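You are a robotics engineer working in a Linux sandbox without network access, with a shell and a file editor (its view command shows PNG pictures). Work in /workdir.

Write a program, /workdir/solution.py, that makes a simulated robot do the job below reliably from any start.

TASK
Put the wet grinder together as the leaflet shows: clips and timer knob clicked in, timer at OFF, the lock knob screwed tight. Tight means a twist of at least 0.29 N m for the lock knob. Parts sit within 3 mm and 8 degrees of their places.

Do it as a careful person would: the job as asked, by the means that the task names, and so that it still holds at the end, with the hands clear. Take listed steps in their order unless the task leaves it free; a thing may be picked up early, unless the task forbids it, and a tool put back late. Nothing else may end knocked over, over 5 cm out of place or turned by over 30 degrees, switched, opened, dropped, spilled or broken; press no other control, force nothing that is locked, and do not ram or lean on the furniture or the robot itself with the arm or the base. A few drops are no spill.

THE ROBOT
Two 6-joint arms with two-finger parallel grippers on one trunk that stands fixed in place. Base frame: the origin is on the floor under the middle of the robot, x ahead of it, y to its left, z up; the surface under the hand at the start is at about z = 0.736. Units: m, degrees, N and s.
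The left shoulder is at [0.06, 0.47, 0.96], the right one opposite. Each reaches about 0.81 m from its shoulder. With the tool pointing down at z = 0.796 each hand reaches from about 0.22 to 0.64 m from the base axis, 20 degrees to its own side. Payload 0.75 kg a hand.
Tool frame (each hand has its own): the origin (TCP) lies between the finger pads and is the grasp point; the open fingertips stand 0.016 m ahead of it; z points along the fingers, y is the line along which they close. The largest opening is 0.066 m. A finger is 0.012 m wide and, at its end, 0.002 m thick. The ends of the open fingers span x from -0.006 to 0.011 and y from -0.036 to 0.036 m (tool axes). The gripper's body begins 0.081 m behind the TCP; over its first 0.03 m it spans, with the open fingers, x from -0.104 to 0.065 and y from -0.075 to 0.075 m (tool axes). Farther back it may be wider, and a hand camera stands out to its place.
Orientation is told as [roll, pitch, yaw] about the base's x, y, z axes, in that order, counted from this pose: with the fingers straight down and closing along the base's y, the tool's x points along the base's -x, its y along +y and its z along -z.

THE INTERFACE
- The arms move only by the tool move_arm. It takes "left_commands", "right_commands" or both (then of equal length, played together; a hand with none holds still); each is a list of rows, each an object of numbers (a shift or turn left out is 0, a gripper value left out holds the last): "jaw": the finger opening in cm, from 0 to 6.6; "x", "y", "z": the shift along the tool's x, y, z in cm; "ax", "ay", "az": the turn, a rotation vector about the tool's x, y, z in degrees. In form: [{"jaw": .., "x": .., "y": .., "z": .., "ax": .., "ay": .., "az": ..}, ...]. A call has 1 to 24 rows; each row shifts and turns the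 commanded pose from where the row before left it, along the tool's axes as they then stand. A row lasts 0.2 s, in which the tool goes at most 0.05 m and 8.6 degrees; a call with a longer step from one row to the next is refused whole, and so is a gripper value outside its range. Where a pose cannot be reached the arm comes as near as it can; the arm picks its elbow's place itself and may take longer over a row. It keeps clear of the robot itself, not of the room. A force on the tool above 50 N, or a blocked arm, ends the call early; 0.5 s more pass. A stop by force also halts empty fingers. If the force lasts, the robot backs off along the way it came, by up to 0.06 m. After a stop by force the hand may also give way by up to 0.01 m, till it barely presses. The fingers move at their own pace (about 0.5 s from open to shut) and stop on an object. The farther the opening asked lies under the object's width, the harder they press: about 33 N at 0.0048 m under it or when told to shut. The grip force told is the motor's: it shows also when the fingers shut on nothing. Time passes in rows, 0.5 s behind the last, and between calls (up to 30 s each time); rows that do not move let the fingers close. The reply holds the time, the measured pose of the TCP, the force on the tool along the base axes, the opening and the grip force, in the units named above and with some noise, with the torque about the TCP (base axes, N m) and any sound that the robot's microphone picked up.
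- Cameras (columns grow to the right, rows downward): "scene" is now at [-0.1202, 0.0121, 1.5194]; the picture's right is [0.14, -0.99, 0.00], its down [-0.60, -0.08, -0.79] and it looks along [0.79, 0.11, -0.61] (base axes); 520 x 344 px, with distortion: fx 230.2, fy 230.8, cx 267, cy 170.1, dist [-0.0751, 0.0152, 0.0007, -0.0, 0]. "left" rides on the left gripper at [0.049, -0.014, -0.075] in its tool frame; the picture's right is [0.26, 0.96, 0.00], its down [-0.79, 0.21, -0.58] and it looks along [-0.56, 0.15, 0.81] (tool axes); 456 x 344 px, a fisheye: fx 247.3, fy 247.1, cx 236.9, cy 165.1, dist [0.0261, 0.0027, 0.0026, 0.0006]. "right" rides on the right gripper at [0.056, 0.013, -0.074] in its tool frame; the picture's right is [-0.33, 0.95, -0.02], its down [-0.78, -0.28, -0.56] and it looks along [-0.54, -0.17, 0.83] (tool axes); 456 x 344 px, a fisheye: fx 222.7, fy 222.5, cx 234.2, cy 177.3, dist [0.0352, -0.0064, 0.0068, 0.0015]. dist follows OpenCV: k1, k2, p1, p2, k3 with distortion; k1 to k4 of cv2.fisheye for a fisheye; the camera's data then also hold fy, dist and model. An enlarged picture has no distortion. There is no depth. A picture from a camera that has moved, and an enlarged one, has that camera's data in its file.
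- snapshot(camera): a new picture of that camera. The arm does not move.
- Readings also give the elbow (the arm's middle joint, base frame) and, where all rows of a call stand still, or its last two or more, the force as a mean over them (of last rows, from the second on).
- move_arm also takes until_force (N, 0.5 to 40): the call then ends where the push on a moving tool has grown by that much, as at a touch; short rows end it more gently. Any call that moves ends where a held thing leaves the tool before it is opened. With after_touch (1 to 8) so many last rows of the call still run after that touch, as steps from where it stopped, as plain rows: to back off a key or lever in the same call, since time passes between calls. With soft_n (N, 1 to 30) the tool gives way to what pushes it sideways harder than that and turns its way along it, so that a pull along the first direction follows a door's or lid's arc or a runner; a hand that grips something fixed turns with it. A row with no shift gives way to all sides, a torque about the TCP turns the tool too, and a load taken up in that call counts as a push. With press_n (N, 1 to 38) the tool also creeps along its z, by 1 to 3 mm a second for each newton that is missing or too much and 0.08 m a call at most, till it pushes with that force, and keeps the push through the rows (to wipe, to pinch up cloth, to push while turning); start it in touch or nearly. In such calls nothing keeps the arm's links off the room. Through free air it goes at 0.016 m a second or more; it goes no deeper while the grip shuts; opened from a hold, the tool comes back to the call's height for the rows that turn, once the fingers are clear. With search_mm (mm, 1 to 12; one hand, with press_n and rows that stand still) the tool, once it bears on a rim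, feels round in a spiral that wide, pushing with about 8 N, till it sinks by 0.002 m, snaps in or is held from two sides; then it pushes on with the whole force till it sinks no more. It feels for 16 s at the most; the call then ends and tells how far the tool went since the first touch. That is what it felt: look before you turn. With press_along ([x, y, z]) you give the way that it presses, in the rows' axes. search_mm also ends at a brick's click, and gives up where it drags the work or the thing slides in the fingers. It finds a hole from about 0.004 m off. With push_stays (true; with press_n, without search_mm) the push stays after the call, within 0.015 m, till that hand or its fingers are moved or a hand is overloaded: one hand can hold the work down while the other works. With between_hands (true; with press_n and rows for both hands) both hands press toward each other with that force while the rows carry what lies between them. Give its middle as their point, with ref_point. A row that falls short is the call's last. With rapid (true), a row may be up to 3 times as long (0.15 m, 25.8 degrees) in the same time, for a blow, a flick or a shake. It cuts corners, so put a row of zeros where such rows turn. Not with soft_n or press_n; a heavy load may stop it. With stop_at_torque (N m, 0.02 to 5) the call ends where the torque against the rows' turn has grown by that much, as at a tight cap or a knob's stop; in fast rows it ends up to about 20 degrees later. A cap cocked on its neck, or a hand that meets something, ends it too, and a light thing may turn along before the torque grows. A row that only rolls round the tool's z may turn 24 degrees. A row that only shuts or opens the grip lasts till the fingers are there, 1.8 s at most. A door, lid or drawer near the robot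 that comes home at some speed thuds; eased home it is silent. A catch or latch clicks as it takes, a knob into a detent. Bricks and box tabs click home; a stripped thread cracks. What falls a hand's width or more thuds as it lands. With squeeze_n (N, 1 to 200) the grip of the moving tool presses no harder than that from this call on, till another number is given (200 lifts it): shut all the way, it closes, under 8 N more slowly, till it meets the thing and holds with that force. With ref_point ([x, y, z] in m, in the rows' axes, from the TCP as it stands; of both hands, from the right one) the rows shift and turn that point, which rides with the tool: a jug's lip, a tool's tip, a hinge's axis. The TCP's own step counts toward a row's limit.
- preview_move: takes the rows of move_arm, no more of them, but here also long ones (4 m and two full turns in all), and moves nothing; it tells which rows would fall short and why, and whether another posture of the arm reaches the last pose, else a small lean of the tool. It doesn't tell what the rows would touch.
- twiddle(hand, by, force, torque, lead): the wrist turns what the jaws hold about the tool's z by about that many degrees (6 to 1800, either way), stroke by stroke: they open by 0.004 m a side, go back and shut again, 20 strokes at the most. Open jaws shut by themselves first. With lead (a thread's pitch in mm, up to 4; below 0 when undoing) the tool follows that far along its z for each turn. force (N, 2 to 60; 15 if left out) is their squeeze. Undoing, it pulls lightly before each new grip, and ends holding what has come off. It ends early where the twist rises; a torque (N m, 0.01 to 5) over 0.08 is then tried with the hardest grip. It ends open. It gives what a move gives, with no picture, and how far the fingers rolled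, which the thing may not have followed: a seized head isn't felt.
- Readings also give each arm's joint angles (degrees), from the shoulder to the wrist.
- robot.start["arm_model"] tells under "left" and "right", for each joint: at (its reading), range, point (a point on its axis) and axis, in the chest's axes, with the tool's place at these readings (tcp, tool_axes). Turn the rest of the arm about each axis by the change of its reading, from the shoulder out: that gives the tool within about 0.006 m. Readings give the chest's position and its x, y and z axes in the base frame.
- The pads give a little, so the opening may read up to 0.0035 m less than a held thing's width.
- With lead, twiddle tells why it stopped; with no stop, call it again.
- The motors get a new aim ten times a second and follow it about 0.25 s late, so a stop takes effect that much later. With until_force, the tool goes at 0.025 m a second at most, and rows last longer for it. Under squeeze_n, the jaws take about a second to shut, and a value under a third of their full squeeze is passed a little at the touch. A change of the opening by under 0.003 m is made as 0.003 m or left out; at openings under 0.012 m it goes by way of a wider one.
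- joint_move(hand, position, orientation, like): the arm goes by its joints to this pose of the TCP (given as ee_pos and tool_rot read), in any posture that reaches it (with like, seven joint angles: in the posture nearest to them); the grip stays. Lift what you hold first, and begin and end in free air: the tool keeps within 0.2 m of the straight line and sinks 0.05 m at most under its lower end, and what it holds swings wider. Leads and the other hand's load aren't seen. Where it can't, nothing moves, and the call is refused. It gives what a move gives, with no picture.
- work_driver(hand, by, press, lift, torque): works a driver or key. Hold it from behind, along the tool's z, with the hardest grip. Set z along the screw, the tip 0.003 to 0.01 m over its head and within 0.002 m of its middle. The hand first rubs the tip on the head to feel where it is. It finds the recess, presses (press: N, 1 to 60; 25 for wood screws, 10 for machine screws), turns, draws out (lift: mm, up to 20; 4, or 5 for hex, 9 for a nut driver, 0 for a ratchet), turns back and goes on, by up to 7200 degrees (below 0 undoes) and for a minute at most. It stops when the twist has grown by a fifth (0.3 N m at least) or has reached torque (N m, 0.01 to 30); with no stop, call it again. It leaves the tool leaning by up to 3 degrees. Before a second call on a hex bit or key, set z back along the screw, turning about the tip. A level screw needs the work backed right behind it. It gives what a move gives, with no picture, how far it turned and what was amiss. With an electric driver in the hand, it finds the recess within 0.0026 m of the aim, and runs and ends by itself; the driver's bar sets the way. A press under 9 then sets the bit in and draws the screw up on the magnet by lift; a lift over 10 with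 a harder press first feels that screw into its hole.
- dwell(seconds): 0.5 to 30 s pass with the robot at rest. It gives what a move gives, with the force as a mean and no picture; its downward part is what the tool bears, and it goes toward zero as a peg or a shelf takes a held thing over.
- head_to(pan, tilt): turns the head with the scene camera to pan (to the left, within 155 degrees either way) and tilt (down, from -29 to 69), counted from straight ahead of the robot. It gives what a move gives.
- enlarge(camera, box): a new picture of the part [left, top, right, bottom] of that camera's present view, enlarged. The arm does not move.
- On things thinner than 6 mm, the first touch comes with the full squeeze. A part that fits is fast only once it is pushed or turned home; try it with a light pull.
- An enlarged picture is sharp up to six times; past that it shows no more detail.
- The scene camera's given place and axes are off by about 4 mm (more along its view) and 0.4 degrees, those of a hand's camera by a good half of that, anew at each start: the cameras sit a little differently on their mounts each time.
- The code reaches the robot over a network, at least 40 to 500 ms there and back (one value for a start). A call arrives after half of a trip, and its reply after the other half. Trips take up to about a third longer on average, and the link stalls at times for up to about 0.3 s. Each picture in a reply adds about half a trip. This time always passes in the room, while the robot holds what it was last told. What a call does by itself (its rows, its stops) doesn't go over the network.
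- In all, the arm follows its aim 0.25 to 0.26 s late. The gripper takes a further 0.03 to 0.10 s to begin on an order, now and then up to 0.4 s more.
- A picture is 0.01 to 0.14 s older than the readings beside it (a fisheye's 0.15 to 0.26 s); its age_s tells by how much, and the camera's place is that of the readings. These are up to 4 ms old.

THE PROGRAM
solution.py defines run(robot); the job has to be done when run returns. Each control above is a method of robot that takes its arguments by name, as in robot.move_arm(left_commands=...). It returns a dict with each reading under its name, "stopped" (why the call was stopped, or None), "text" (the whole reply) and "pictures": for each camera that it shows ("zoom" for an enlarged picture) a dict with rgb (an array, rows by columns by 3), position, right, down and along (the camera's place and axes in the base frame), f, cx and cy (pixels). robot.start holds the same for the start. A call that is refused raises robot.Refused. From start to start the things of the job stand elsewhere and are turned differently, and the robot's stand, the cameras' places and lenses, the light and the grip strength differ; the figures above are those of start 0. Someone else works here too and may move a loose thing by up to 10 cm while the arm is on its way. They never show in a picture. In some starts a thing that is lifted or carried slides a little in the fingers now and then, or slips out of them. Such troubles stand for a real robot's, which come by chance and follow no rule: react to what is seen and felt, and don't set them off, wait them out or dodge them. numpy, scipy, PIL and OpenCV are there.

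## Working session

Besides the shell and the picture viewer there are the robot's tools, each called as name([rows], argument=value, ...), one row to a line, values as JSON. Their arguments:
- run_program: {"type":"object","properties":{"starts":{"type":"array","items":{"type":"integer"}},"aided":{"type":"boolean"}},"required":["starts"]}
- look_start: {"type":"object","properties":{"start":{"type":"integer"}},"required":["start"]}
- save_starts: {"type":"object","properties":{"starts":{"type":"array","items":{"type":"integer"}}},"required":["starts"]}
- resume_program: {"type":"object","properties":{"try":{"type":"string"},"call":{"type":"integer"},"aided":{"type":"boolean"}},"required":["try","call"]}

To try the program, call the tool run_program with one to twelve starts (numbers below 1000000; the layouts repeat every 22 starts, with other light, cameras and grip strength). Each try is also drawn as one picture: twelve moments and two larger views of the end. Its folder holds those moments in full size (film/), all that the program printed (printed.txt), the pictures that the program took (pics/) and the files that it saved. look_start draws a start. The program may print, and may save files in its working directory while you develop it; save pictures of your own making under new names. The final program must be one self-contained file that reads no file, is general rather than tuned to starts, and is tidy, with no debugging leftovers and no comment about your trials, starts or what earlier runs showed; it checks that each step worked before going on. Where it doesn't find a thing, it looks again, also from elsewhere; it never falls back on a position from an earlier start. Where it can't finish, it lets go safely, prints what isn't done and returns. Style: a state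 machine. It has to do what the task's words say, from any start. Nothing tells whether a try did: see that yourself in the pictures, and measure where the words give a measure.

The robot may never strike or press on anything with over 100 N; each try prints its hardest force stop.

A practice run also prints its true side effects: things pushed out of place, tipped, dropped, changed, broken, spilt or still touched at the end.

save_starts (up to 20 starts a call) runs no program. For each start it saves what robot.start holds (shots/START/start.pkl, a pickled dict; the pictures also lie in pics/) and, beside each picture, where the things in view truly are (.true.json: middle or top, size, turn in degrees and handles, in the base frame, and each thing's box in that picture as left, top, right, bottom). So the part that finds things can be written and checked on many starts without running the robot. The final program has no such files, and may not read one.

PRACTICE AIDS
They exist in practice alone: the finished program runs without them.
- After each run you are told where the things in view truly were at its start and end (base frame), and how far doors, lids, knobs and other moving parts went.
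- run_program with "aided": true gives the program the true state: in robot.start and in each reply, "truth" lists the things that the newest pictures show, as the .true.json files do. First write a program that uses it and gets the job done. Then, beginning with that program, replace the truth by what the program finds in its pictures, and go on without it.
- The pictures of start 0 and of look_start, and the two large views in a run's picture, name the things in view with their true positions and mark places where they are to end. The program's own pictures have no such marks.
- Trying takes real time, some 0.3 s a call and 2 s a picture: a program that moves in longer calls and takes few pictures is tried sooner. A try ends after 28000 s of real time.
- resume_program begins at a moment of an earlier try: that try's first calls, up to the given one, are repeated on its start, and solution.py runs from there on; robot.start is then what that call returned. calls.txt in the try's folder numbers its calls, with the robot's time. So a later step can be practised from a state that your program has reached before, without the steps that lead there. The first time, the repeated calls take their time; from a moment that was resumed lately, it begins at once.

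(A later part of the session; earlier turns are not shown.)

```bash
cd /workdir && cat src/40_arm.py src/60_planner.py
```

```text
# ---------------------------------------------------------------- the arms

class Trouble(Exception):
    """A step did not work."""


UPPER_ARM = np.array([0.05955, 0, 0.3])
FOREARM, WRIST = 0.3, 0.1997
LOWEST = np.array([-150, -100, 26, -165, 11, -170]) * DEG  # the wrist stays bent: straight, it may flip
HIGHEST = np.array([150, 68, 150, 165, 122, 170]) * DEG
STIFFNESS = 4.6 / DEG  # N m per radian, in every joint
GENTLE = np.array([1.2, 0.65, 1.0, 3.0, 2.0, 3.0]) * DEG  # the joints' steps per row under a heavy load
HEAVY = 0.6  # kg
FINGERS_DOWN = np.diag([-1.0, 1.0, -1.0])


def tool_pose(p, heading, tilt):
    return pose(p, rot_z(heading) @ rot_y(np.pi - tilt))


def forward(q):
    """The tool's pose from the shoulder, and the twists that the joints give it."""
    waist = rot_z(q[0])
    elbow = waist @ rot_y(q[1]) @ UPPER_ARM
    forearm = waist @ rot_y(q[1] + q[2]) @ rot_z(q[3])
    wrist = elbow + FOREARM * forearm[:, 2]
    R = forearm @ rot_y(q[4]) @ rot_z(q[5])
    p = wrist + WRIST * R[:, 2]
    axes = np.array([UP, waist[:, 1], waist[:, 1], forearm[:, 2], forearm[:, 1], R[:, 2]])
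    pivots = np.array([0 * p, 0 * p, elbow, wrist, wrist, wrist])
    return pose(p, R), np.vstack([np.cross(axes, p - pivots).T, axes.T])


def backward(T):
    """Joint angles for any number of tool poses from the shoulder."""
    x, y, z = np.moveaxis(T[..., :3, 3] - WRIST * T[..., :3, 2], -1, 0)
    upper, kink = np.linalg.norm(UPPER_ARM), np.arctan2(UPPER_ARM[0], UPPER_ARM[2])
    bend = np.arccos(np.clip((x * x + y * y + z * z - upper ** 2 - FOREARM ** 2) / (2 * upper * FOREARM), -1, 1))
    q1, q3 = np.arctan2(y, x), bend + kink
    q2 = np.arctan2(np.hypot(x, y), z) - np.arctan2(FOREARM * np.sin(bend), upper + FOREARM * np.cos(bend)) - kink
    c1, s1, c3, s3 = (f(a)[..., None] for a in (q1, q2 + q3) for f in (np.cos, np.sin))
    out, side, up = c1 * T[..., 0, :] + s1 * T[..., 1, :], c1 * T[..., 1, :] - s1 * T[..., 0, :], T[..., 2, :]
    under, along = c3 * out - s3 * up, s3 * out + c3 * up
    q4, q6 = np.arctan2(side[..., 2], under[..., 2]), np.arctan2(along[..., 1], -along[..., 0])
    return np.stack([q1, q2, q3, q4, np.arccos(np.clip(along[..., 2], -1, 1)), q6], -1)


def leeway(q):
    """How far the nearest joint is from the end of its range."""
    return np.minimum(q - LOWEST, HIGHEST - q).min(-1)


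def sag(q, way):
    """How far the soft joints come to rest from their aim after moving the given way."""
    weight = 6.1 * np.sin(q[1] + 11.2 * DEG) + 3.7 * np.sin(q[1] + q[2]) + 0.2
    friction = np.array([0.1, 0.7 + 0.06 * weight, 0.5, 0.15, 0.25, 0.15])
    return (np.array([0, 0.22 * weight - 0.95, 0.45, 0, 0.35, 0]) - way * friction) * DEG


def eased(count):
    """Shares of a way for so many rows, slower at both ends."""
    pace = np.minimum(np.minimum(np.arange(count), np.arange(count)[::-1]) + 1, 2.5)
    return np.cumsum(pace) / pace.sum()


class Links(Frame):
    """The arm from shoulder to tool. Its unknowns are the joints' offsets and their give under load."""
    size = 9

    def __init__(self, parent):
        super().__init__(parent=parent)
        self.errors = np.zeros(self.size)
        self.read(np.zeros(6), 0.0)

    @staticmethod
    def bending(q, load):
        """What each unknown adds to the joint angles."""
        levers = -forward(q)[1][2]
        torque = 9.8 * load * levers + [0, 14, 11, 0, 3.5, 0] * levers - [0, 6, 4, 0, 0, 0]
        return np.c_[np.eye(6), np.diag(torque)[:, [1, 2, 4]]]

    def read(self, q, load):
        self.q, self.effect = q, self.bending(q, load)
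        self.nudge(0)

    def basis(self):
        return self.twists

    def nudge(self, change):
        self.errors = self.errors + change
        self.T, twists = forward(self.q + self.effect @ self.errors)
        self.twists = twists @ self.effect


class Arm:
    """One arm: where its hand truly is, and moves that allow for its soft joints."""

    def __init__(self, robot, side, belief):
        self.robot, self.side, self.belief = robot, side, belief
        self.sign = 1 if side == "left" else -1
        self.root = pose((0.06, self.sign * 0.47, 0.96))
        self.shoulder, self.tool, self.hand, self.grip, self.camera = (Frame() for _ in range(5))
        self.links = Links(self.shoulder)
        mount = inverse(self.told_pose(robot.start)) @ camera_pose(robot.start["pictures"][side])
        belief.put(self.shoulder, None, self.root, spread(2.5, 0.2))
        belief.loosen(self.links, np.array([1.0, 1.0, 1.0, 2.0, 2.0, 2.0, 0.1, 0.1, 0.4]) * DEG)
        belief.put(self.tool, self.links, np.eye(4), spread(1.5, (0.7, 0.7, 2.0)))
        belief.put(self.hand, self.tool, np.eye(4), spread(0.5, 0.12))
        belief.put(self.grip, self.hand, pose(FINGERTIP), spread(0, 0))
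        belief.put(self.camera, self.hand, mount, spread(2.3, 0.23))
        self.fingers = [Body(FINGERS[s], parent=self.hand) for s in (-1, 1)]
        self.palm = Body(palm_shape(mount[:3, 3]), parent=self.hand)
        self.held = None
        self.aim = None  # the pose that the robot was last told, while that is known exactly
        self.bias = np.zeros((3, 6))  # what the joints sag beyond the rule, by their way: none, up, down
        self.take(robot.start)

    # readings

    def told_pose(self, reply):
        R = Rotation.from_euler("xyz", reply[self.side + "_tool_rot"], degrees=True).as_matrix()
        return pose(reply[self.side + "_ee_pos"], R @ FINGERS_DOWN)

    @property
    def load(self):
        return self.held.mass if self.held else 0.0

    def take(self, reply):
        q = np.radians(reply[self.side + "_joint angles"])[[0, 1, 3, 4, 5, 6]]
        q[[0, 3, 5]] *= -self.sign
        T, twists = forward(q)
        scaled = twists / spread(1, 1)[:, None]
        miss = difference(self.told_pose(reply), self.root @ T) / spread(1, 1)
        self.q = q + np.linalg.solve(scaled.T @ scaled + np.eye(6) / DEG ** 2, scaled.T @ miss)
        keep = np.exp(-np.abs(self.q - self.links.q).max() / (15 * DEG))
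        self.links.read(self.q, self.load)
        self.hand.T = nudged(np.eye(4), keep * difference(self.hand.T, np.eye(4)))
        self.belief.loosen(self.hand, spread(0.6, 0.15) * (1 + self.load) * np.sqrt(1 - keep ** 2), keep)
        self.reply, self.width = reply, reply[self.side + "_gripper_width"]
        self.force = np.array(reply[self.side + "_contact_force"])
        for finger, s in zip(self.fingers, (-1, 1)):
            finger.T = pose((0, s * self.width / 2, 0))

    def joints(self, poses):
        """The joint readings at which the hand truly has these poses."""
        T = inverse(self.shoulder.T) @ poses @ inverse(self.tool.T @ self.hand.T)
        q = backward(T)
        return q - (self.links.bending(q, self.load) if q.ndim == 1 else self.links.effect) @ self.links.errors

    def pose_at(self, q):
        return self.shoulder.T @ forward(q + self.links.effect @ self.links.errors)[0] @ self.tool.T @ self.hand.T

    def leaned(self, T):
        """The pose, leaned about the fingertips toward the shoulder as far as the arm's length demands."""
        tip = apply(T, FINGERTIP)
        lean = about(tip, cv2.Rodrigues(0.5 * DEG * unit(np.cross(tip - self.root[:3, 3], UP)))[0])
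        for _ in range(60):
            if self.joints(T)[2] > LOWEST[2]:
                break
            T = lean @ T
        return T

    # commands

    def jump(self, q):
        """Goes to a posture by a move that tells the robot its aim anew."""
        aim = self.root @ forward(q)[0]
        angles = Rotation.from_matrix(aim[:3, :3] @ FINGERS_DOWN).as_euler("xyz", degrees=True)
        like = np.degrees(np.insert(q * [-self.sign, 1, 1, -self.sign, 1, -self.sign], 2, 0))
        self.take(self.robot.joint_move(hand=self.side, position=aim[:3, 3].tolist(), orientation=angles.tolist(),
                                        like=like.tolist()))
        self.aim = aim
        self.check_stop()

    def check_stop(self):
        if self.reply["stopped"] or "out of reach" in self.reply["text"]:
            self.aim = None
            raise Trouble(f"the {self.side} arm was stopped: {self.reply['stopped'] or 'out of reach'}")

    def rows_to(self, aim, least):
        twist = difference(aim, self.aim)
        count = int(max(np.linalg.norm(twist[:3]) / 0.049, np.linalg.norm(twist[3:]) / (8.5 * DEG), least)) + 1
        rows = []
        for _ in range(count):
            step = self.aim[:3, :3].T @ twist.reshape(2, 3).T / count
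            rows.append(dict(zip(("x", "y", "z", "ax", "ay", "az"), np.r_[step[:, 0] * 100, step[:, 1] / DEG].tolist())))
            self.aim = nudged(self.aim, twist / count)
        return rows

    def send(self, rows, **how):
        self.heard = ""
        for first in range(0, len(rows), 24):
            self.take(self.robot.move_arm(**{self.side + "_commands": rows[first:first + 24]}, **how))
            self.heard += self.reply["text"]
            self.check_stop()

    def aim_for(self, q, way, force=0.0):
        torque = forward(q)[1][:3].T @ (force + 9.8 * self.load * UP)
        return q - sag(q, way) - self.bias[way, range(6)] + (torque + 0.16 * way * np.abs(torque)) / STIFFNESS

    def follow(self, postures, force=0.0, jaw=None, jaw_row=0, free=True, gentle=False, **how):
        """Goes through joint postures, one for each row, pushing with a force on top of carrying the load.

        Where the way was free, the miss at its end corrects later moves.
        """
        rows, last, way = [], self.q, np.zeros(6, int)
        if self.aim is None:
            self.jump(self.aim_for(last, way))
        for q, push in zip(postures, np.broadcast_to(force, (len(postures), 3))):
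            moving = np.abs(q - last) > np.array([0.03, 0.08, 0.08, 0.15, 0.1, 0.2]) * DEG
            least = np.abs((q - last) / GENTLE).max() * (gentle or self.load > HEAVY)
            way, last = np.where(moving, np.sign(q - last).astype(int), way), np.where(moving, q, last)
            rows += self.rows_to(self.root @ forward(self.aim_for(q, way, push))[0], least)
        if jaw is not None:
            rows[jaw_row]["jaw"] = float(np.clip(jaw * 100, 0, 6.6))
        self.send(rows, **how)
        if free:
            miss = np.clip(self.q - postures[-1], -0.6 * DEG, 0.6 * DEG)
            self.bias += 0.25 * miss * np.where(np.array([0, 1, -1])[:, None] == way, 1, 0.4)

    def line(self, goal, step):
        """Postures along the straight way of the hand to a pose."""
        twist = difference(goal, self.hand.world)
        count = int(max(np.linalg.norm(twist[:3]) / step, np.linalg.norm(twist[3:]) / (6 * DEG)) + 1.9)
        return np.array([self.joints(nudged(self.hand.world, share * twist)) for share in eased(count)])

    def slide(self, goal, step=12 * MM, **how):
        self.trace(self.line(goal, step), **how)

    def trace(self, postures, **how):
        if leeway(postures).min() < -3 * DEG or np.abs(np.diff(np.vstack([self.q, postures]), axis=0)).max() > 1.5:
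            raise Trouble(f"the {self.side} arm does not reach that far")
        self.follow(postures, **how)

    def push(self, goal, force, step, **how):
        """Moves in touch with something; a stop by force only ends the move."""
        postures = self.line(goal, step) if np.shape(goal) == (4, 4) else goal
        try:
            self.trace(postures, force=force, free=False, **how)
        except Trouble as trouble:
            note(str(trouble)[:80])
            if self.aim is not None:
                raise

    def relax(self, **how):
        self.follow(np.array([self.q] * 2), free=False, **how)

    def set_jaw(self, width, **how):
        self.send([{"jaw": float(np.clip(width * 100, 0, 6.6))}], **how)

    def cloud(self, width):
        """Points on the hand at an opening, and the room that each needs."""
        points = np.vstack([FINGERS[s].cloud(5 * MM) + [0, s * width / 2, 0] for s in (-1, 1)]
                           + [self.palm.shape.cloud(11 * MM)])
        return points, MM + 0.1 * (FINGERTIP[2] - points[:, 2])


# ---------------------------------------------------------------- planning holds and ways

PICK_GAP, RELEASE_GAP = 14 * MM, 7 * MM  # how much wider than a part the fingers open
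HOVER = 35 * MM


def distances(points, obstacles, limit):
    low, high = (f(points.reshape(-1, 3), axis=0) for f in (np.min, np.max))
    near = [body for body in obstacles
            if np.linalg.norm(body.middle - np.clip(body.middle, low, high)) < 1.1 * body.shape.reach + limit]
    return np.min([np.full(points.shape[:-1], limit)] + [body.distance(points, limit) for body in near], axis=0)


def strain(arm, poses, mass):
    """How awkward hand poses are for an arm; infinite where it does not reach them."""
    q = arm.joints(poses)
    _, _, elbow, roll, pitch, spin = np.moveaxis(np.abs(q) / DEG, -1, 0)
    cost = (0.5 * (np.maximum(52 + 10 * mass - elbow, 0) / 20) ** 2 + mass * (np.maximum(56 - elbow, 0) / 10) ** 2
            + 0.2 * (roll / 70) ** 2 + 0.2 * (np.maximum(28 - pitch, 0) / 8) ** 2 + 0.25 * (spin / 140) ** 4)
    return np.where(leeway(q) > 1.5 * DEG, cost, np.inf)


def crowding(arm, T, opening, obstacles, most=5 * MM):
    """How tight it is around the hand in a pose; infinite where it would touch something."""
    points, need = arm.cloud(min(opening, WIDEST))
    shafts = [apply(inverse(T), body.point(SHAFT)) for body in obstacles if body.name == "base"]
    room = min([2] + [(arm.palm.shape.distance(shaft).min() - 3 * MM) / most for shaft in shafts])
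    for some in (slice(None, None, 12), slice(None)):
        room = min(room, (distances(apply(T, points[some]), obstacles, 15 * MM) / np.minimum(need[some], most)).min())
        if room < 0.6:
            return np.inf
    return 1.5 * (2 - room) ** 3


class Options:
    """The poses in which a hand can hold a part that stands somewhere, by hold and by like turn of the part.

    With a hub, the place may first be spun about it to where the arm reaches it better.
    """

    def __init__(self, arm, part, where, grips, widths, extra, rise, obstacles, hub=None):
        self.arm, self.widths, self.obstacles = arm, widths, obstacles
        self.poses = (where @ part.sized(part.kind.alike))[None] @ grips[:, None]
        slant = self.poses[..., 2, 1]
        self.cost = np.where((self.poses[..., 2, 2] < 0.05) & (np.abs(slant) < 0.6), extra[:, None] + (slant / 0.3) ** 2, np.inf)
        fair = np.isfinite(self.cost)
        spins, costs = np.zeros(1) if hub is None else np.arange(-180, 180, 15) * DEG, []
        for spin in spins:
            poses = about(hub, rot_z(spin)) @ self.poses[fair] if spin else self.poses[fair]
            costs.append(bool(spin) + 0.5 * abs(spin) + sum(strain(arm, pose(z * UP) @ poses, part.mass) for z in (0, rise)))
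        self.spins = np.zeros(fair.shape)
        self.spins[fair] = spins[np.argmin(costs, axis=0)]
        self.cost[fair] += np.min(costs, axis=0)
        self.checked = np.isinf(self.cost)

    def best(self, hold=None):
        """The cost, the hold and the pose of the best option; the room is checked only as far as is needed."""
        while True:
            h = self.cost.min(1).argmin() if hold is None else hold
            index = h, self.cost[h].argmin()
            if self.checked[index]:
                return self.cost[index], h, self.poses[index]
            self.cost[index] += crowding(self.arm, self.poses[index], self.widths[h], self.obstacles)
            self.checked[index] = True

    def favour(self, other, weight):
        """Prefers, for each hold, the poses in which the wrist stands as in the other's best."""
        best = other.poses[range(len(other.cost)), other.cost.argmin(1)]
        self.cost += weight * ((self.arm.joints(self.poses) - self.arm.joints(best[:, None]))[..., [3, 5]] ** 2).sum(-1)

    def by_hold(self):
        return np.array([self.best(h)[0] for h in range(len(self.cost))])


class Plan:
    """Which arm takes a part in which hold, where it sets it down on the way, and how far the cradle is spun for it."""

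    def __init__(self, cost, arm, part, hold, hand, stopover=None, spin=0.0):
        self.cost, self.arm, self.part, self.stopover, self.spin = cost, arm, part, stopover, spin
        self.width = part.kind.holds[hold].width * part.scale
        self.grip = inverse(part.world) @ hand


class Planner:
    def __init__(self, scene):
        self.scene = scene
        self.uneven = []  # places on the boards where nothing should be set down
        self.fouling = {}  # by arm and kind: how near the hand comes to the part itself in each hold

    def rise(self, part):
        """How high over its seat a part is free to move sideways."""
        bottom = apply(part.seat.world, part.cloud())[:, 2].min()
        rim = self.scene.drum.point(self.scene.drum.shape.top * UP)[2] if "cradle" in (part.name, part.kind.on) else 0
        return max(part.entry, rim - bottom) + 10 * MM

    def options(self, arm, part, where, gap, rise, extra, hub=None):
        grips = part.sized([hold.T for hold in part.kind.holds])
        grips[:, :3, 3] += (part.scale - 1) * grips[:, :3, :3] @ FINGERTIP
        widths = [hold.width * part.scale + gap for hold in part.kind.holds]
        if (arm, part.kind) not in self.fouling:
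            self.fouling[arm, part.kind] = np.array([crowding(arm, part.world @ T, width - gap + PICK_GAP, [part], 2.5 * MM)
                                                     for T, width in zip(grips, widths)])
        return Options(arm, part, where, grips, widths, extra + self.fouling[arm, part.kind], rise,
                       self.scene.obstacles(part), hub)

    def plan(self, part):
        """The easiest way to bring a part to its seat, or None."""
        arms, own = self.scene.arms, np.array([hold.cost for hold in part.kind.holds])
        take = {arm: self.options(arm, part, part.world, PICK_GAP, HOVER, 0 * own) for arm in arms}
        hub = self.scene.base.at if part.kind.on == "cradle" else None
        seat, plans = {}, []
        for arm in arms:
            options = self.options(arm, part, part.seat.world, RELEASE_GAP, part.entry + 7 * MM, own, hub)
            seat[arm] = options.by_hold()
            take[arm].favour(options, 0.3 * part.mass)
            costs = take[arm].by_hold() + seat[arm]
            h = costs.argmin()
            plans.append(Plan(costs[h], arm, part, *take[arm].best(h)[1:], spin=options.spins[h, options.cost[h].argmin()]))
        best, detour = min(plans, key=lambda plan: plan.cost), 5.0
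        if best.cost > detour + min(costs.min() for costs in seat.values()):
            legs = []
            for extra, where in self.stopovers(part):
                down = [self.options(arm, part, where, RELEASE_GAP, HOVER, take[arm].cost.min(1) + extra + detour)
                        for arm in arms if np.isfinite(take[arm].cost).any()]
                up = [self.options(arm, part, where, PICK_GAP, HOVER, seat[arm]) for arm in arms if np.isfinite(seat[arm]).any()]
                legs += [(a.cost.min() + b.cost.min(), a, b, where) for a in down for b in up
                         if a.cost.min() + b.cost.min() < best.cost]
            for bound, down, up, where in sorted(legs, key=lambda leg: leg[0]):
                if bound > best.cost - 0.5:
                    break
                if down.cost.min() + up.best()[0] < best.cost and down.best()[0] + up.best()[0] < best.cost:
                    best = Plan(down.best()[0] + up.best()[0], down.arm, part, *take[down.arm].best(down.best()[1])[1:], where)
        return best if np.isfinite(best.cost) else None

    def stopovers(self, part):
        """Free places on the boards and along the rim of the base where a part can lie for a new hold, with a cost."""
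        scene, base = self.scene, self.scene.base
        radius = np.linalg.norm(part.shape.half[:2])
        top = base.shape.solids[0].corners
        middle, half = (top.max(0) + top.min(0)) / 2, np.ptp(top, axis=0) / 2 - radius - 10 * MM
        rim = [middle + half * (x, y, 0) for s in (-1, 1) for t in np.linspace(-0.85, 0.85, 7) for x, y in ((s, t), (t, s))]
        spots = scene.ground(np.vstack([base.point(rim), GRID[::8, ::8].reshape(-1, 3)]), part)
        around = scene.ground(spots[:, None] + (radius + 4 * MM) * Round.spokes(1, 0.7), part)
        free = distances(spots + 8 * MM * UP, scene.known(part, base), 0.1) > radius + 8 * MM
        free &= (np.ptp(around[..., 2], axis=1) < MM) & (spots[:, 2] > scene.table.at[2] + MM)
        for point in self.uneven + [base.at]:
            free &= np.linalg.norm((spots - point)[:, :2], axis=1) > radius + 0.06
        far = np.max([np.linalg.norm((spots - arm.root[:3, 3])[:, :2], axis=1) for arm in scene.arms], axis=0)
        on_base = np.arange(len(spots)) < len(rim)
        chosen = np.flatnonzero(free)[np.argsort((far - on_base)[free])][:(free & on_base).sum() + 16]
        rest = part.kind.rests[1 if part.name == "clip" else 0]
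        return [(1.0 * (on_base[k] and part.name == "stone"), part.resting(spots[k], rot_z(yaw * DEG) @ rest))
                for k in chosen for yaw in np.arange(0, part.kind.period(rest), 20)]

    def placing(self, arm, part, where, rise):
        """The best pose of the hand for setting down the part as it now holds it."""
        options = Options(arm, part, where, arm.hand.seen_from(part)[None], [arm.width + RELEASE_GAP], np.zeros(1), rise,
                          self.scene.obstacles(part))
        reachable = options.poses[0, options.cost[0].argmin()], options.cost.min()
        cost, _, T = options.best()
        if np.isinf(reachable[1]):
            raise Trouble(f"the {part.name} cannot be set down as it lies in the hand")
        return T if np.isfinite(cost) else reachable[0]

    # ways through free air

    @staticmethod
    def ladder(arm, q, ceiling):
        """Postures that raise the hand step by step, drawing it in where the arm does not reach."""
        rungs, T = [q], arm.pose_at(q)
        while T[2, 3] < ceiling:
            T = arm.leaned(shifted(T, 15 * MM * UP))
            for _ in range(12):
                q = arm.joints(T)
                if q[4] >= min(18 * DEG, rungs[0][4]) and abs(q[3] - rungs[-1][3]) < 15 * DEG:
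                    break
                T = pose(T[:3, 3], arm.pose_at(np.r_[q[:3], rungs[-1][3:]])[:3, :3])
            if leeway(q) < -2 * DEG:
                break
            rungs.append(q)
        return np.array(rungs)

    @staticmethod
    def paced(corners, pace):
        """Postures, one for each row, along a line of postures."""
        corners = np.vstack([np.linspace(a, b, int(np.abs(b - a).max() / 0.1) + 2)[:-1]
                             for a, b in zip(corners, corners[1:])] + [corners[-1:]])
        poses = [forward(q)[0] for q in corners]
        steps = np.array([difference(b, a) for a, b in zip(poses, poses[1:])])
        rows = np.max([np.linalg.norm(steps[:, :3], axis=1) / 0.042, np.linalg.norm(steps[:, 3:], axis=1) / (7.8 * DEG),
                       np.abs(np.diff(corners, axis=0)).max(1) / (14 * DEG)], axis=0) / pace
        way = np.r_[0, np.cumsum(rows + 1e-6)]
        return np.array([np.interp(eased(int(way[-1]) + 3) * way[-1], way, joint) for joint in corners.T]).T

    def route(self, arm, goal):
        """Postures that lead the hand, with what it holds, over everything to a pose."""
        points, obstacles = arm.cloud(WIDEST if arm.held is None else arm.width)[0][::3], self.scene.obstacles(arm.held)
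        if arm.held:
            points = np.vstack([points, apply(arm.held.seen_from(arm.hand), arm.held.cloud())])
        if leeway(arm.joints(goal)) < -2 * DEG:
            raise Trouble(f"the {arm.side} arm does not reach that far")
        ladders = [self.ladder(arm, q, self.scene.table.at[2] + 0.36) for q in (arm.q, arm.joints(goal))]
        heights = [np.array([arm.pose_at(q)[2, 3] for q in ladder]) for ladder in ladders]
        best = (-np.inf, 0, 0)
        for level in np.arange(min(h[0] for h in heights), max(h[-1] for h in heights) + 0.02, 0.02):
            i, j = (min((h < level).sum(), len(h) - 1) for h in heights)
            a, b = ladders[0][i], ladders[1][j]
            room = min(distances(apply(arm.pose_at(q), points), obstacles, 20 * MM).min()
                       for q in np.linspace(a, b, int(np.abs((b - a) * [3, 3, 2, 1, 1, 0.5]).max() / 0.1) + 2))
            best = max(best, (room - 0.01 * level, i, j))
            if room >= min(16 * MM, 0.1 * np.abs(b - a).max()):
                break
        _, i, j = best
        if arm.load < HEAVY:
            return self.paced(np.vstack([ladders[0][:i + 1], ladders[1][j::-1]]), 0.6 if arm.load > 0.2 else 1.0)
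        way = self.paced(np.vstack([ladders[0][:i + 1], self.stair(ladders[0][i], ladders[1][j], ladders[1][0])]), 0.5)
        return np.array([self.levelled(arm, q, goal) for q in way])

    @staticmethod
    def stair(start, above, goal):
        """A way outward that first raises the forearm and then lowers the whole arm, which strains it least."""
        foot = start + (above - start) * np.clip((start[2] - 70 * DEG) / max(start[2] - above[2], DEG), 0, 1)
        top = goal.copy()
        top[1:3] = np.minimum(foot, goal)[1:3] - 0.6 * DEG
        top[4] += (goal - top).sum()
        return foot, top, goal

    @staticmethod
    def levelled(arm, q, goal):
        """The posture with the wrist set so that the hand leans as much as at its goal and a load stays level."""
        T = arm.pose_at(q)
        upright = cv2.Rodrigues(np.cross(T[:3, :3] @ goal[2, :3], UP))[0]
        return np.r_[q[:3], arm.joints(about(apply(T, -WRIST * UP), upright) @ T)[3:]]
```

```bash
cd /workdir && cat src/50_scene.py; cat dev/dbg.py dev/hook.py dev/off.py dev/t2.py tools/build.py tools/f.py
```

```text
# ---------------------------------------------------------------- finding things

CELL = 4 * MM
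GRID = np.stack(np.meshgrid(np.arange(0.18, 0.92, CELL), np.arange(-0.64, 0.64, CELL), 0.0, indexing="ij"), -1)[:, :, 0]
CUBE = np.array([(x, y, z) for x in (-1, 1) for y in (-1, 1) for z in (-1, 1)])


class Palette:
    """Sorts colours by their log ratios of red and of blue to green."""
    NAMES = ("wood", "table", "grey", "yellow", "red", "blue", "green")

    def __init__(self):
        self.centres = np.array([(0.23, -0.45), (-0.16, -0.16), (0.03, -0.08), (0.27, -1.15), (0.85, -0.25),
                                 (-0.42, 0.38), (-0.46, -0.55)])
        self.widths = np.array([(0.07, 0.1), (0.06, 0.08), (0.06, 0.08), (0.1, 0.3), (0.25, 0.3), (0.2, 0.2), (0.15, 0.15)])
        self.wood_light = 165.0

    def classify(self, rgb):
        tone = np.log(rgb + 5)
        hue = tone[..., [0, 2]] - tone[..., 1:2]
        odds = np.exp(-0.5 * (((hue[..., None, :] - self.centres) / self.widths) ** 2).sum(-1)) / self.widths.prod(1)
        return hue, odds / (odds.sum(-1, keepdims=True) + 1e-9)

    def adapt(self, rgb):
        """Takes on the light and the colour cast of a picture of the table."""
        rgb = rgb[rgb.max(-1) > 70]
        for _ in range(3):
            hue, shares = self.classify(rgb)
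            for k in range(3):
                self.centres[k] = np.average(hue, axis=0, weights=shares[:, k] + 1e-9)
        self.wood_light = np.average(rgb.max(-1), weights=shares[:, 0] + 1e-9)

    def share(self, colour, rgb):
        shares = self.classify(rgb)[1]
        low, high = {"dark": (-1, 0.55), "grey": (0.2, 1.1), "white": (0.62, 9)}.get(colour, (None, None))
        if low is None:
            return shares[..., self.NAMES.index(colour)]
        light = rgb.max(-1) / self.wood_light
        return shares[..., 2] * np.clip(0.5 + 4 * np.minimum(light - low, high - light), 0, 1)


class Eye:
    """A camera that takes whole and enlarged pictures."""

    def __init__(self, robot, name, camera):
        self.robot, self.name, self.camera = robot, name, camera
        self.lens = View(robot.start["pictures"][name], camera)

    def whole(self):
        return View(self.robot.snapshot(camera=self.name)["pictures"][self.name], self.camera)

    def zoom(self, points):
        uv = self.lens.project(points)
        low = np.clip(uv.min(0), 0, self.lens.size - 30)
        high = np.clip(uv.max(0), low + 30, self.lens.size)
        reply = self.robot.enlarge(camera=self.name, box=np.r_[low, high].tolist())
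        return View(reply["pictures"]["zoom"], self.camera)

    def close_up(self, point, radius):
        return self.zoom(point + radius * (CUBE * [1, 1, 0]) @ self.camera.world[:3, :3].T)


class Scene:
    """Where the table, the boards and the parts are."""

    def __init__(self, robot, belief, arms):
        self.robot, self.belief, self.arms = robot, belief, arms
        self.parts = [Part(kind) for kind in catalogue() for _ in range(max(1, len(kind.seats)))]
        self.base, self.drum, self.cradle = (self.named(name)[0] for name in ("base", "drum", "cradle"))
        self.table = Body(Shape(box(100, 1200, -900, 900, -200, 0, drawn=False)))
        belief.put(self.table, None, pose((0, 0, 0.74)), spread((0, 0, 8), 0))
        self.deck = Body(DECK)
        self.boards = []
        self.front = None  # the table's near edge, as a line that gives x for y
        self.palette = Palette()
        self.head = Eye(robot, "scene", Frame())
        self.eyes = {arm: Eye(robot, arm.side, arm.camera) for arm in arms}

    def named(self, name):
        return [part for part in self.parts if part.name == name]

    def known(self, *without):
        return [part for part in self.parts if part.found and part not in without]

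    def screens(self):
        """All that can stand in the way of a look."""
        return self.known() + [body for arm in self.arms for body in arm.fingers]

    def obstacles(self, *without):
        return self.known(*without) + self.boards + [self.table, self.deck]

    def supports(self, part):
        """What the part can lie on, from the table up, each with its height."""
        tops = [(self.table, 0)] + [(board, BOARD) for board in self.boards]
        tops += [(body, top) for body, top in ((self.base, BASE_TOP), (self.drum, 9)) if body in self.known(part)]
        return [(body, body.point(top * MM * UP)[2]) for body, top in tops]

    def ground(self, points, part=None):
        """The points let down onto what is under them."""
        points = np.array(points, float)
        for body, height in self.supports(part):
            points[body.distance(points * [1, 1, 0] + (height - 4 * MM) * UP, 5 * MM) < 3 * MM, 2] = height
        return points

    def grounded(self, part, T, eye):
        """A pose moved along the line of sight onto the highest support that is then under it."""
        middle, bottom = apply(T, part.shape.middle), apply(T, part.cloud())[:, 2].min()
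        for _, height in self.supports(part)[::-1]:
            shift = (middle - eye) * (height - bottom) / (middle - eye)[2]
            if abs(self.ground([middle + shift], part)[0, 2] - height) < MM:
                break
        return shifted(T, shift)

    # the table and the boards

    def overview(self):
        return self.head.zoom(GRID[[0, -1]][:, [0, 160, -1]].reshape(-1, 3) + (self.table.at[2] + 0.02) * UP)

    def survey(self):
        self.robot.head_to(pan=0, tilt=47)
        told = camera_pose(self.robot.snapshot(camera="scene")["pictures"]["scene"])
        self.belief.put(self.head.camera, None, told, spread(5, 0.4))
        wide = self.overview()
        self.palette.adapt(sample(wide.rgb, wide.project(self.ground(GRID[30:140, 40:-40]))))
        self.map_table(wide)
        self.search(self.head, wide)
        self.map_table(wide)

    def map_table(self, view):
        level = GRID + self.table.at[2] * UP
        rgb = sample(view.rgb, view.project(level))
        green = self.palette.share("table", rgb) > 0.5
        green &= rgb[..., 1] > 0.62 * np.median(rgb[green, 1])
        green = cv2.morphologyEx(green.astype(np.uint8), cv2.MORPH_OPEN, np.ones((2, 7)))
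        self.table_area = cv2.fillConvexPoly(0 * green, cv2.convexHull(cv2.findNonZero(green)), 1) > 0
        y, x = GRID[0, 60:-60, 1], GRID[self.table_area.argmax(0)[60:-60], 0, 0]
        self.front = np.polyfit(y, x, 1)

        wood = self.palette.share("wood", sample(view.rgb, view.project(level + BOARD * MM * UP))) > 0.5
        wood = cv2.morphologyEx((wood & self.table_area).astype(np.uint8), cv2.MORPH_OPEN, np.ones((3, 3)))
        self.boards = []
        for side in (-1, 1):
            cells = GRID[(wood > 0) & (side * (GRID[..., 1] - self.corridor(wood)) > 0)]
            if len(cells) > 300:
                corners = cv2.boxPoints(cv2.minAreaRect(np.float32(cells[:, :2] / MM)))
                shape = Shape(Block([(x, y, z) for x, y in corners for z in (0, BOARD)], drawn=False))
                self.boards.append(Body(shape, parent=self.table))

    @staticmethod
    def corridor(wood):
        """The y that parts the wood into a left and a right board."""
        y, split = GRID[wood > 0, 1], 0.0
        for _ in range(5):
            if y.min() < split < y.max():
                split = (np.percentile(y[y < split], 90) + np.percentile(y[y > split], 10)) / 2
        return split

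    # parts

    def unexplained(self, part, view):
        """The ground's cells, and those in front of which is something unknown and not much larger than the part."""
        ground = self.ground(GRID, part) + 3 * MM * UP
        rgb = sample(view.rgb, view.project(ground))
        strange = self.palette.share("wood", rgb) + self.palette.share("table", rgb) < 0.7
        strange[strange] = view.unhidden(ground[strange], self.screens())
        if part.shape.reach < 0.12:
            large = cv2.blur(np.float32(strange & (ground[..., 2] < self.table.at[2] + 0.02)), (20, 20)) > 0.85
            strange &= cv2.dilate(np.uint8(large), np.ones((23, 23))) == 0
        return ground, strange & self.table_area

    def candidates(self, part, view):
        """Spots of the ground, best first, over which a patch has the part's colour and size."""
        ground, strange = self.unexplained(part, view)
        share = self.palette.share(part.kind.colour, sample(view.rgb, view.project(ground))) * strange
        width = np.sqrt(part.shape.half[0] * part.shape.half[1]) / CELL
        patch = cv2.GaussianBlur(share, (0, 0), 0.6 * width) - 0.8 * cv2.GaussianBlur(share, (0, 0), 1.5 * width)
        peaks = (patch == cv2.dilate(patch, np.ones((5, 5)))) & (patch > max(0.03, 0.2 * patch.max()))
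        spots = ground[peaks][np.argsort(-patch[peaks])[:5]] - 3 * MM * UP
        sight = view.camera.at - spots
        return spots + sight * [1, 1, 0] / sight[:, 2:] * min(part.shape.half.min(), BASE_TOP * MM)

    def guesses(self, part, view, spot):
        """Poses near a spot, best first, in which the part's outline meets edges."""
        pixel, reach, scored = view.pixel_size(spot), part.shape.reach, []
        blur = float(np.clip(round(0.03 * reach / pixel), 1, 5))
        for rest in part.kind.rests:
            for yaw in np.arange(0, part.kind.period(rest), 6 if reach > 0.08 else 12):
                part.T = part.resting(spot, rot_z(yaw * DEG) @ rest)
                _, uv, normals = view.outline(part, self.known(), 2 * blur + 1)
                if len(uv) > 10:
                    shift, score = view.best_shift(uv, normals, int((8 * MM + 0.4 * reach) / pixel), blur)
                    moved = view.project(part.middle + np.diag([MM, MM, 0]))
                    by = np.linalg.solve((moved[:2] - moved[2]).T / MM, shift)
                    scored.append((score, shifted(part.T, np.r_[by, 0])))
        best = []
        for score, T in sorted(scored, key=lambda entry: -entry[0]):
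            if all(np.linalg.norm(difference(T, other)[3:]) > 40 * DEG for other in best):
                best.append(T)
        return [self.grounded(part, T, view.camera.at) for T in best[:3]]

    def try_pose(self, part, view, T):
        """Fits the part from a pose on the ground; gives how well edges and colour bear it out."""
        around = self.ground(apply(T, part.shape.middle) + 6 * MM * CUBE, part)[:, 2]
        rise = 6 if np.ptp(around) > MM else 1.5 if part.name == "stone" else 0.4
        self.belief.put(part, self.table, inverse(self.table.T) @ T, spread((20, 20, rise), (0.3, 0.3, 15)))
        match, = self.belief.fit([(view, part)], self.screens(), (9, 6, 4, 3, 2)[2 * (part.shape.reach < 0.08):])
        points, eye = part.cloud() / part.scale, part.local(view.camera.at)
        points = part.point(points[~part.shape.hides(points + MM * unit(eye - points), eye)])
        uv = view.project(points[view.unhidden(points, self.screens())])
        colour = self.palette.share(part.kind.colour, sample(view.rgb, uv)).sum() / (len(uv) + 1)
        return match.score * match.count / (match.count + 4) * min(1.0, colour / 0.4, self.apart(part, view) / 0.4)

    def apart(self, part, view):
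        """The share of the ground around a part that shows bare, as it does not around a picture of the part."""
        ring = self.ground(part.middle + (part.shape.reach + 4 * MM) * Round.spokes(1, 0.15), part)
        ring = ring[view.unhidden(ring + MM * UP, self.screens() + [part])]
        rgb = sample(view.rgb, view.project(ring))
        bare = self.palette.share("wood", rgb) + self.palette.share("table", rgb)
        return np.maximum(bare, ring[:, 2] > self.table.at[2] + 0.02).sum() / (len(ring) + 0.1)

    def search(self, eye, wide):
        """Looks for all the parts that are missing."""
        views = []
        for part in sorted((p for p in self.parts if not p.found), key=lambda p: -p.shape.reach):
            best, reach = (0.44, None, None), part.shape.reach
            for spot in self.candidates(part, wide):
                middle = spot + part.shape.half[2] * UP
                radius = max(1.15 * reach, 0.15 * np.linalg.norm(middle - eye.camera.at))
                view = next((v for v, r in views if r < 1.4 * radius
                             and v.shows(v.project(middle), 1.1 * reach / v.pixel_size(middle))), None)
                if view is None:
                    view = eye.close_up(middle, radius)
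                    views.append((view, radius))
                part.parent, part.scale = None, self.belief.scale
                for T in self.guesses(part, view, spot):
                    memory = self.belief.remember()
                    best = max(best, (self.try_pose(part, view, T), view, T), key=lambda entry: entry[0])
                    self.belief.recall(memory)
                if best[0] > 0.55:
                    break
            if best[1]:
                self.try_pose(part, *best[1:])
                self.read_mark(part, best[1])
                part.found = True

    def read_mark(self, part, view):
        """Turns the timer knob round if its white mark shows on the other half of its fin."""
        if part.name == "timer knob":
            points = part.point([(s * x * MM, 0, 24.6 * MM) for s in (1, -1) for x in range(5, 12)])
            if view.unhidden(points, self.screens()).all() and unit(part.local(view.camera.at))[2] > 0.4:
                ahead, behind = sample(view.rgb, view.project(points))[:, 1].reshape(2, -1).mean(1)
                if behind > 1.25 * ahead:
                    part.T = part.T @ pose(R=rot_z(np.pi))

    # looking from a hand

    def calibrate_camera(self, arm):
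        """Finds how the camera sits on its hand from where it shows the fingers."""
        view = self.eyes[arm].lens
        start = self.belief.sweep(view, arm.fingers, arm.fingers)
        self.belief.fit([(view, finger) for finger in arm.fingers], arm.fingers, (6, 4, 3, 2, 1.5), start)

    def look(self, arm, view=None, lead=None):
        """Updates the belief from a picture of a hand's camera; gives the matches by body."""
        view = view or self.eyes[arm].whole()
        matches = self.belief.observe(view, self.known(), self.screens(), lead)
        if sum(match.count * (match.score - 0.45) for match in matches.values()) > 0:
            for part, match in matches.items():
                if part.parent is self.table and part is not self.base and match.count > 20 and match.score < 0.6 * SEEN:
                    part.found = False
        return matches
class Proxy:
    def __init__(s,robot): s.r=robot;s.n=0;s.t=0;s.truth=None;s.log=[]
    def __getstate__(s): return dict(n=s.n,t=s.t,truth=None,log=[])
    def __setstate__(s,d): s.__dict__.update(d)
    def __getattr__(s,k):
        a=getattr(s.__dict__['r'],k)
        if k in('start','Refused'): return a
        def f(**kw):
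            s.n+=1;r=a(**kw);s.t=r.get('time_s',s.t)
            if r.get('pictures'): s.truth=r.get('truth')
            s.log.append((s.n,k,kw,{x:y for x,y in r.items() if x not in('pictures','truth')}))
            x=[l for l in r['text'].splitlines() if any(w in l.lower() for w in('sound','heard','click','thud','crack'))]
            if x: note('SOUND',x)
            return r
        return f
PX=None;LOGF=None;NP=[0];JOB=None
def note(*w):
    print('%d %.0fs'%(PX.n,PX.t),*[np.round(x,1 if np.abs(x).max()>.9 else 3).tolist() if isinstance(x,(np.ndarray,float)) else x for x in w],file=LOGF,flush=True)
_ob=Belief.observe
def _observe(self,view,bodies,others,*a,**k):
    m=_ob(self,view,bodies,others,*a,**k);p=JOB.todo[0] if JOB.todo else None
    cv2.imwrite('v%03d.jpg'%PX.n,overlay(view,list(m)+(JOB.arm.fingers if JOB.arm else []),others,label=' '*22+'%s %s'%(JOB.now,p and p.name)))
    s=' '.join('%s:%.2f/%d'%(b.name[:4],x.score,x.count) for b,x in m.items() if b in(p,JOB.scene.base,JOB.scene.cradle) or x.score<.4)
    e=''
    for b in m:
        T=[b.middle-t['centre'] for t in PX.truth or [] if TRUE.get(t['name'])==b.name]
        if T and b in(p,JOB.scene.base): e+=' %s%s'%(b.name[:4],(min(T,key=np.linalg.norm)*1000).round(1).tolist())
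    note('  look',len(m),s,e);return m
Belief.observe=_observe
class Done(Exception): pass
def _step(self,state):
    self.now=state.__name__;name=self.todo[0].name if self.todo else '-'
    note('==',self.now,name,'cpu %.0f'%time.process_time())
    class Pk(pickle.Pickler):
        def persistent_id(s,o):
            if isinstance(o,type) and globals().get(o.__name__) is o and o.__module__==Job.__module__: return o.__name__
            return SHAPES.get(id(o))
    with open('ck_%03d_%s_%s.pkl'%(PX.n,self.now,name.split()[0]),'wb') as f: Pk(f).dump(self)
    if STOP(self.now,name): raise Done
    try: return state()
    except Trouble as t: note('TROUBLE',t);raise
Job.step=_step
View.__getstate__=lambda s:{k:v for k,v in vars(s).items() if k not in('rgb','tone','fields','raw')}
KINDS=catalogue();catalogue=lambda:KINDS
SHAPES={**{id(k):('kind',i) for i,k in enumerate(KINDS)},**{id(k.shape):('shape',i) for i,k in enumerate(KINDS)},**{id(v):('finger',i) for i,v in FINGERS.items()}}
STOP=lambda state,part:False
RESUME=None;AFTER=None
def unpickle(path):
    class Up(pickle.Unpickler):
        def persistent_load(s,i): return globals()[i] if isinstance(i,str) else FINGERS[i[1]] if i[0]=='finger' else KINDS[i[1]] if i[0]=='kind' else KINDS[i[1]].shape
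    return Up(open(path,'rb')).load()
def run(robot):
    global PX,LOGF,JOB
    LOGF=open('log.txt','w')
    try:
        if RESUME and robot.start.get('time_s',1)>0:
            JOB=unpickle(RESUME);PX=JOB.robot;PX.r=robot
            AFTER(JOB) if AFTER else JOB.run(getattr(JOB,JOB.now))
        else:
            PX=Proxy(robot);JOB=Job(PX);JOB.run()
    except Done: pass
    except Exception: print(traceback.format_exc()[-900:])
    pickle.dump(PX.log,open('calls.pkl','wb'));print('left:',[p.name for p in JOB.todo][:1])
import pickle,time,os,sys,traceback
np.set_printoptions(suppress=True,linewidth=200,precision=3)
def overlay(view,bodies,others,k=1.5,label=''):
    im=cv2.resize(cv2.cvtColor(view.raw,cv2.COLOR_RGB2BGR),None,fx=k,fy=k,interpolation=cv2.INTER_CUBIC)
    for b in bodies:
        _,uv,n=view.outline(b,others,gap=2.5)
        if len(uv):
            for p,s in zip((uv+.5)*k-.5,view.agreement(uv,n)): cv2.circle(im,(int(p[0]*8),int(p[1]*8)),6,(0,255,0) if s>.3 else (255,0,255),-1,cv2.LINE_AA,3)
    cv2.putText(im,label,(2,14),0,.5,(0,0,0),3);cv2.putText(im,label,(2,14),0,.5,(0,255,255))
    return im
_vi=View.__init__
def _vinit(self,picture,camera): _vi(self,picture,camera);self.raw=np.asarray(picture['rgb'],np.uint8)
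View.__init__=_vinit
TRUE={'grinder motor base':'base','drive coupling':'coupling','grinder drum':'drum','seal collar':'collar','roller cradle':'cradle','roller stone':'stone','batter wiper':'wiper','thrust washer':'washer','drum cover':'cover','axle clip':'clip','lock knob':'lock knob','timer knob':'timer knob','pressure sleeve':'sleeve'}
import glob
for f in sorted(glob.glob('/workdir/src/*.py'))+['/workdir/dev/hook.py','/workdir/dev/dbg.py']: exec(compile(open(f).read(),f,'exec'))
def note(*w): print(*w)
def ck(run,n): return unpickle(sorted(glob.glob('/workdir/runs/%s/ck_%s*'%(run,n)))[-1])
exec(open('dev/off.py').read())
def note(*w): print(*[round(x,1) if isinstance(x,float) else x for x in w],end=' ')
for r in ('025_start11','025_start9'):
    J=ck(r,'*choose_drum');P=J.planner;P.fouling={};print(J.scene.base.at)
    while J.todo:
        t=time.time();p=J.part
        if p.found:
            try:
                J.choose()
                if J.plan.stopover is not None:
                    print(J.plan.stopover[:3,3],end=' ');J.belief.put(p,None,J.plan.stopover,spread(1,1));J.choose()
                J.scene.cradle.T=J.scene.cradle.T@pose(R=rot_z(J.plan.spin))
            except Trouble as e: print(e,end='')
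            print('     t',round(time.time()-t,1))
            J.belief.put(p,p.seat.parent,p.seat.T,spread(1,1))
        J.todo.pop(0)
import glob,sys
s=''.join(open(f).read() for f in sorted(glob.glob('/workdir/src/*.py')))
for f in sys.argv[1:]: s+='\n\n'+open(f).read()
open('/workdir/solution.py','w').write(s)
compile(s,'solution.py','exec');print(len(s.splitlines()),'lines')
import pickle,sys,glob
d=sorted(glob.glob('/workdir/runs/'+sys.argv[1]+'*'))[-1];a,b=int(sys.argv[2]),int(sys.argv[3])
for n,k,kw,r in pickle.load(open(d+'/calls.pkl','rb')):
    if a<=n<=b and k not in('snapshot','enlarge'):
        s=kw.get('hand') or ('left' if 'left_commands' in kw else 'right')
        print(n,k[:5],s[0],len(kw.get(s+'_commands',[])),r[s+'_ee_pos'],'F',r[s+'_contact_force'],'M',r[s+'_moment'],'q',[round(x) for i,x in enumerate(r[s+'_joint angles']) if i!=2],r[s+'_gripper_width'],(r['stopped'] or '')[11:70])
```

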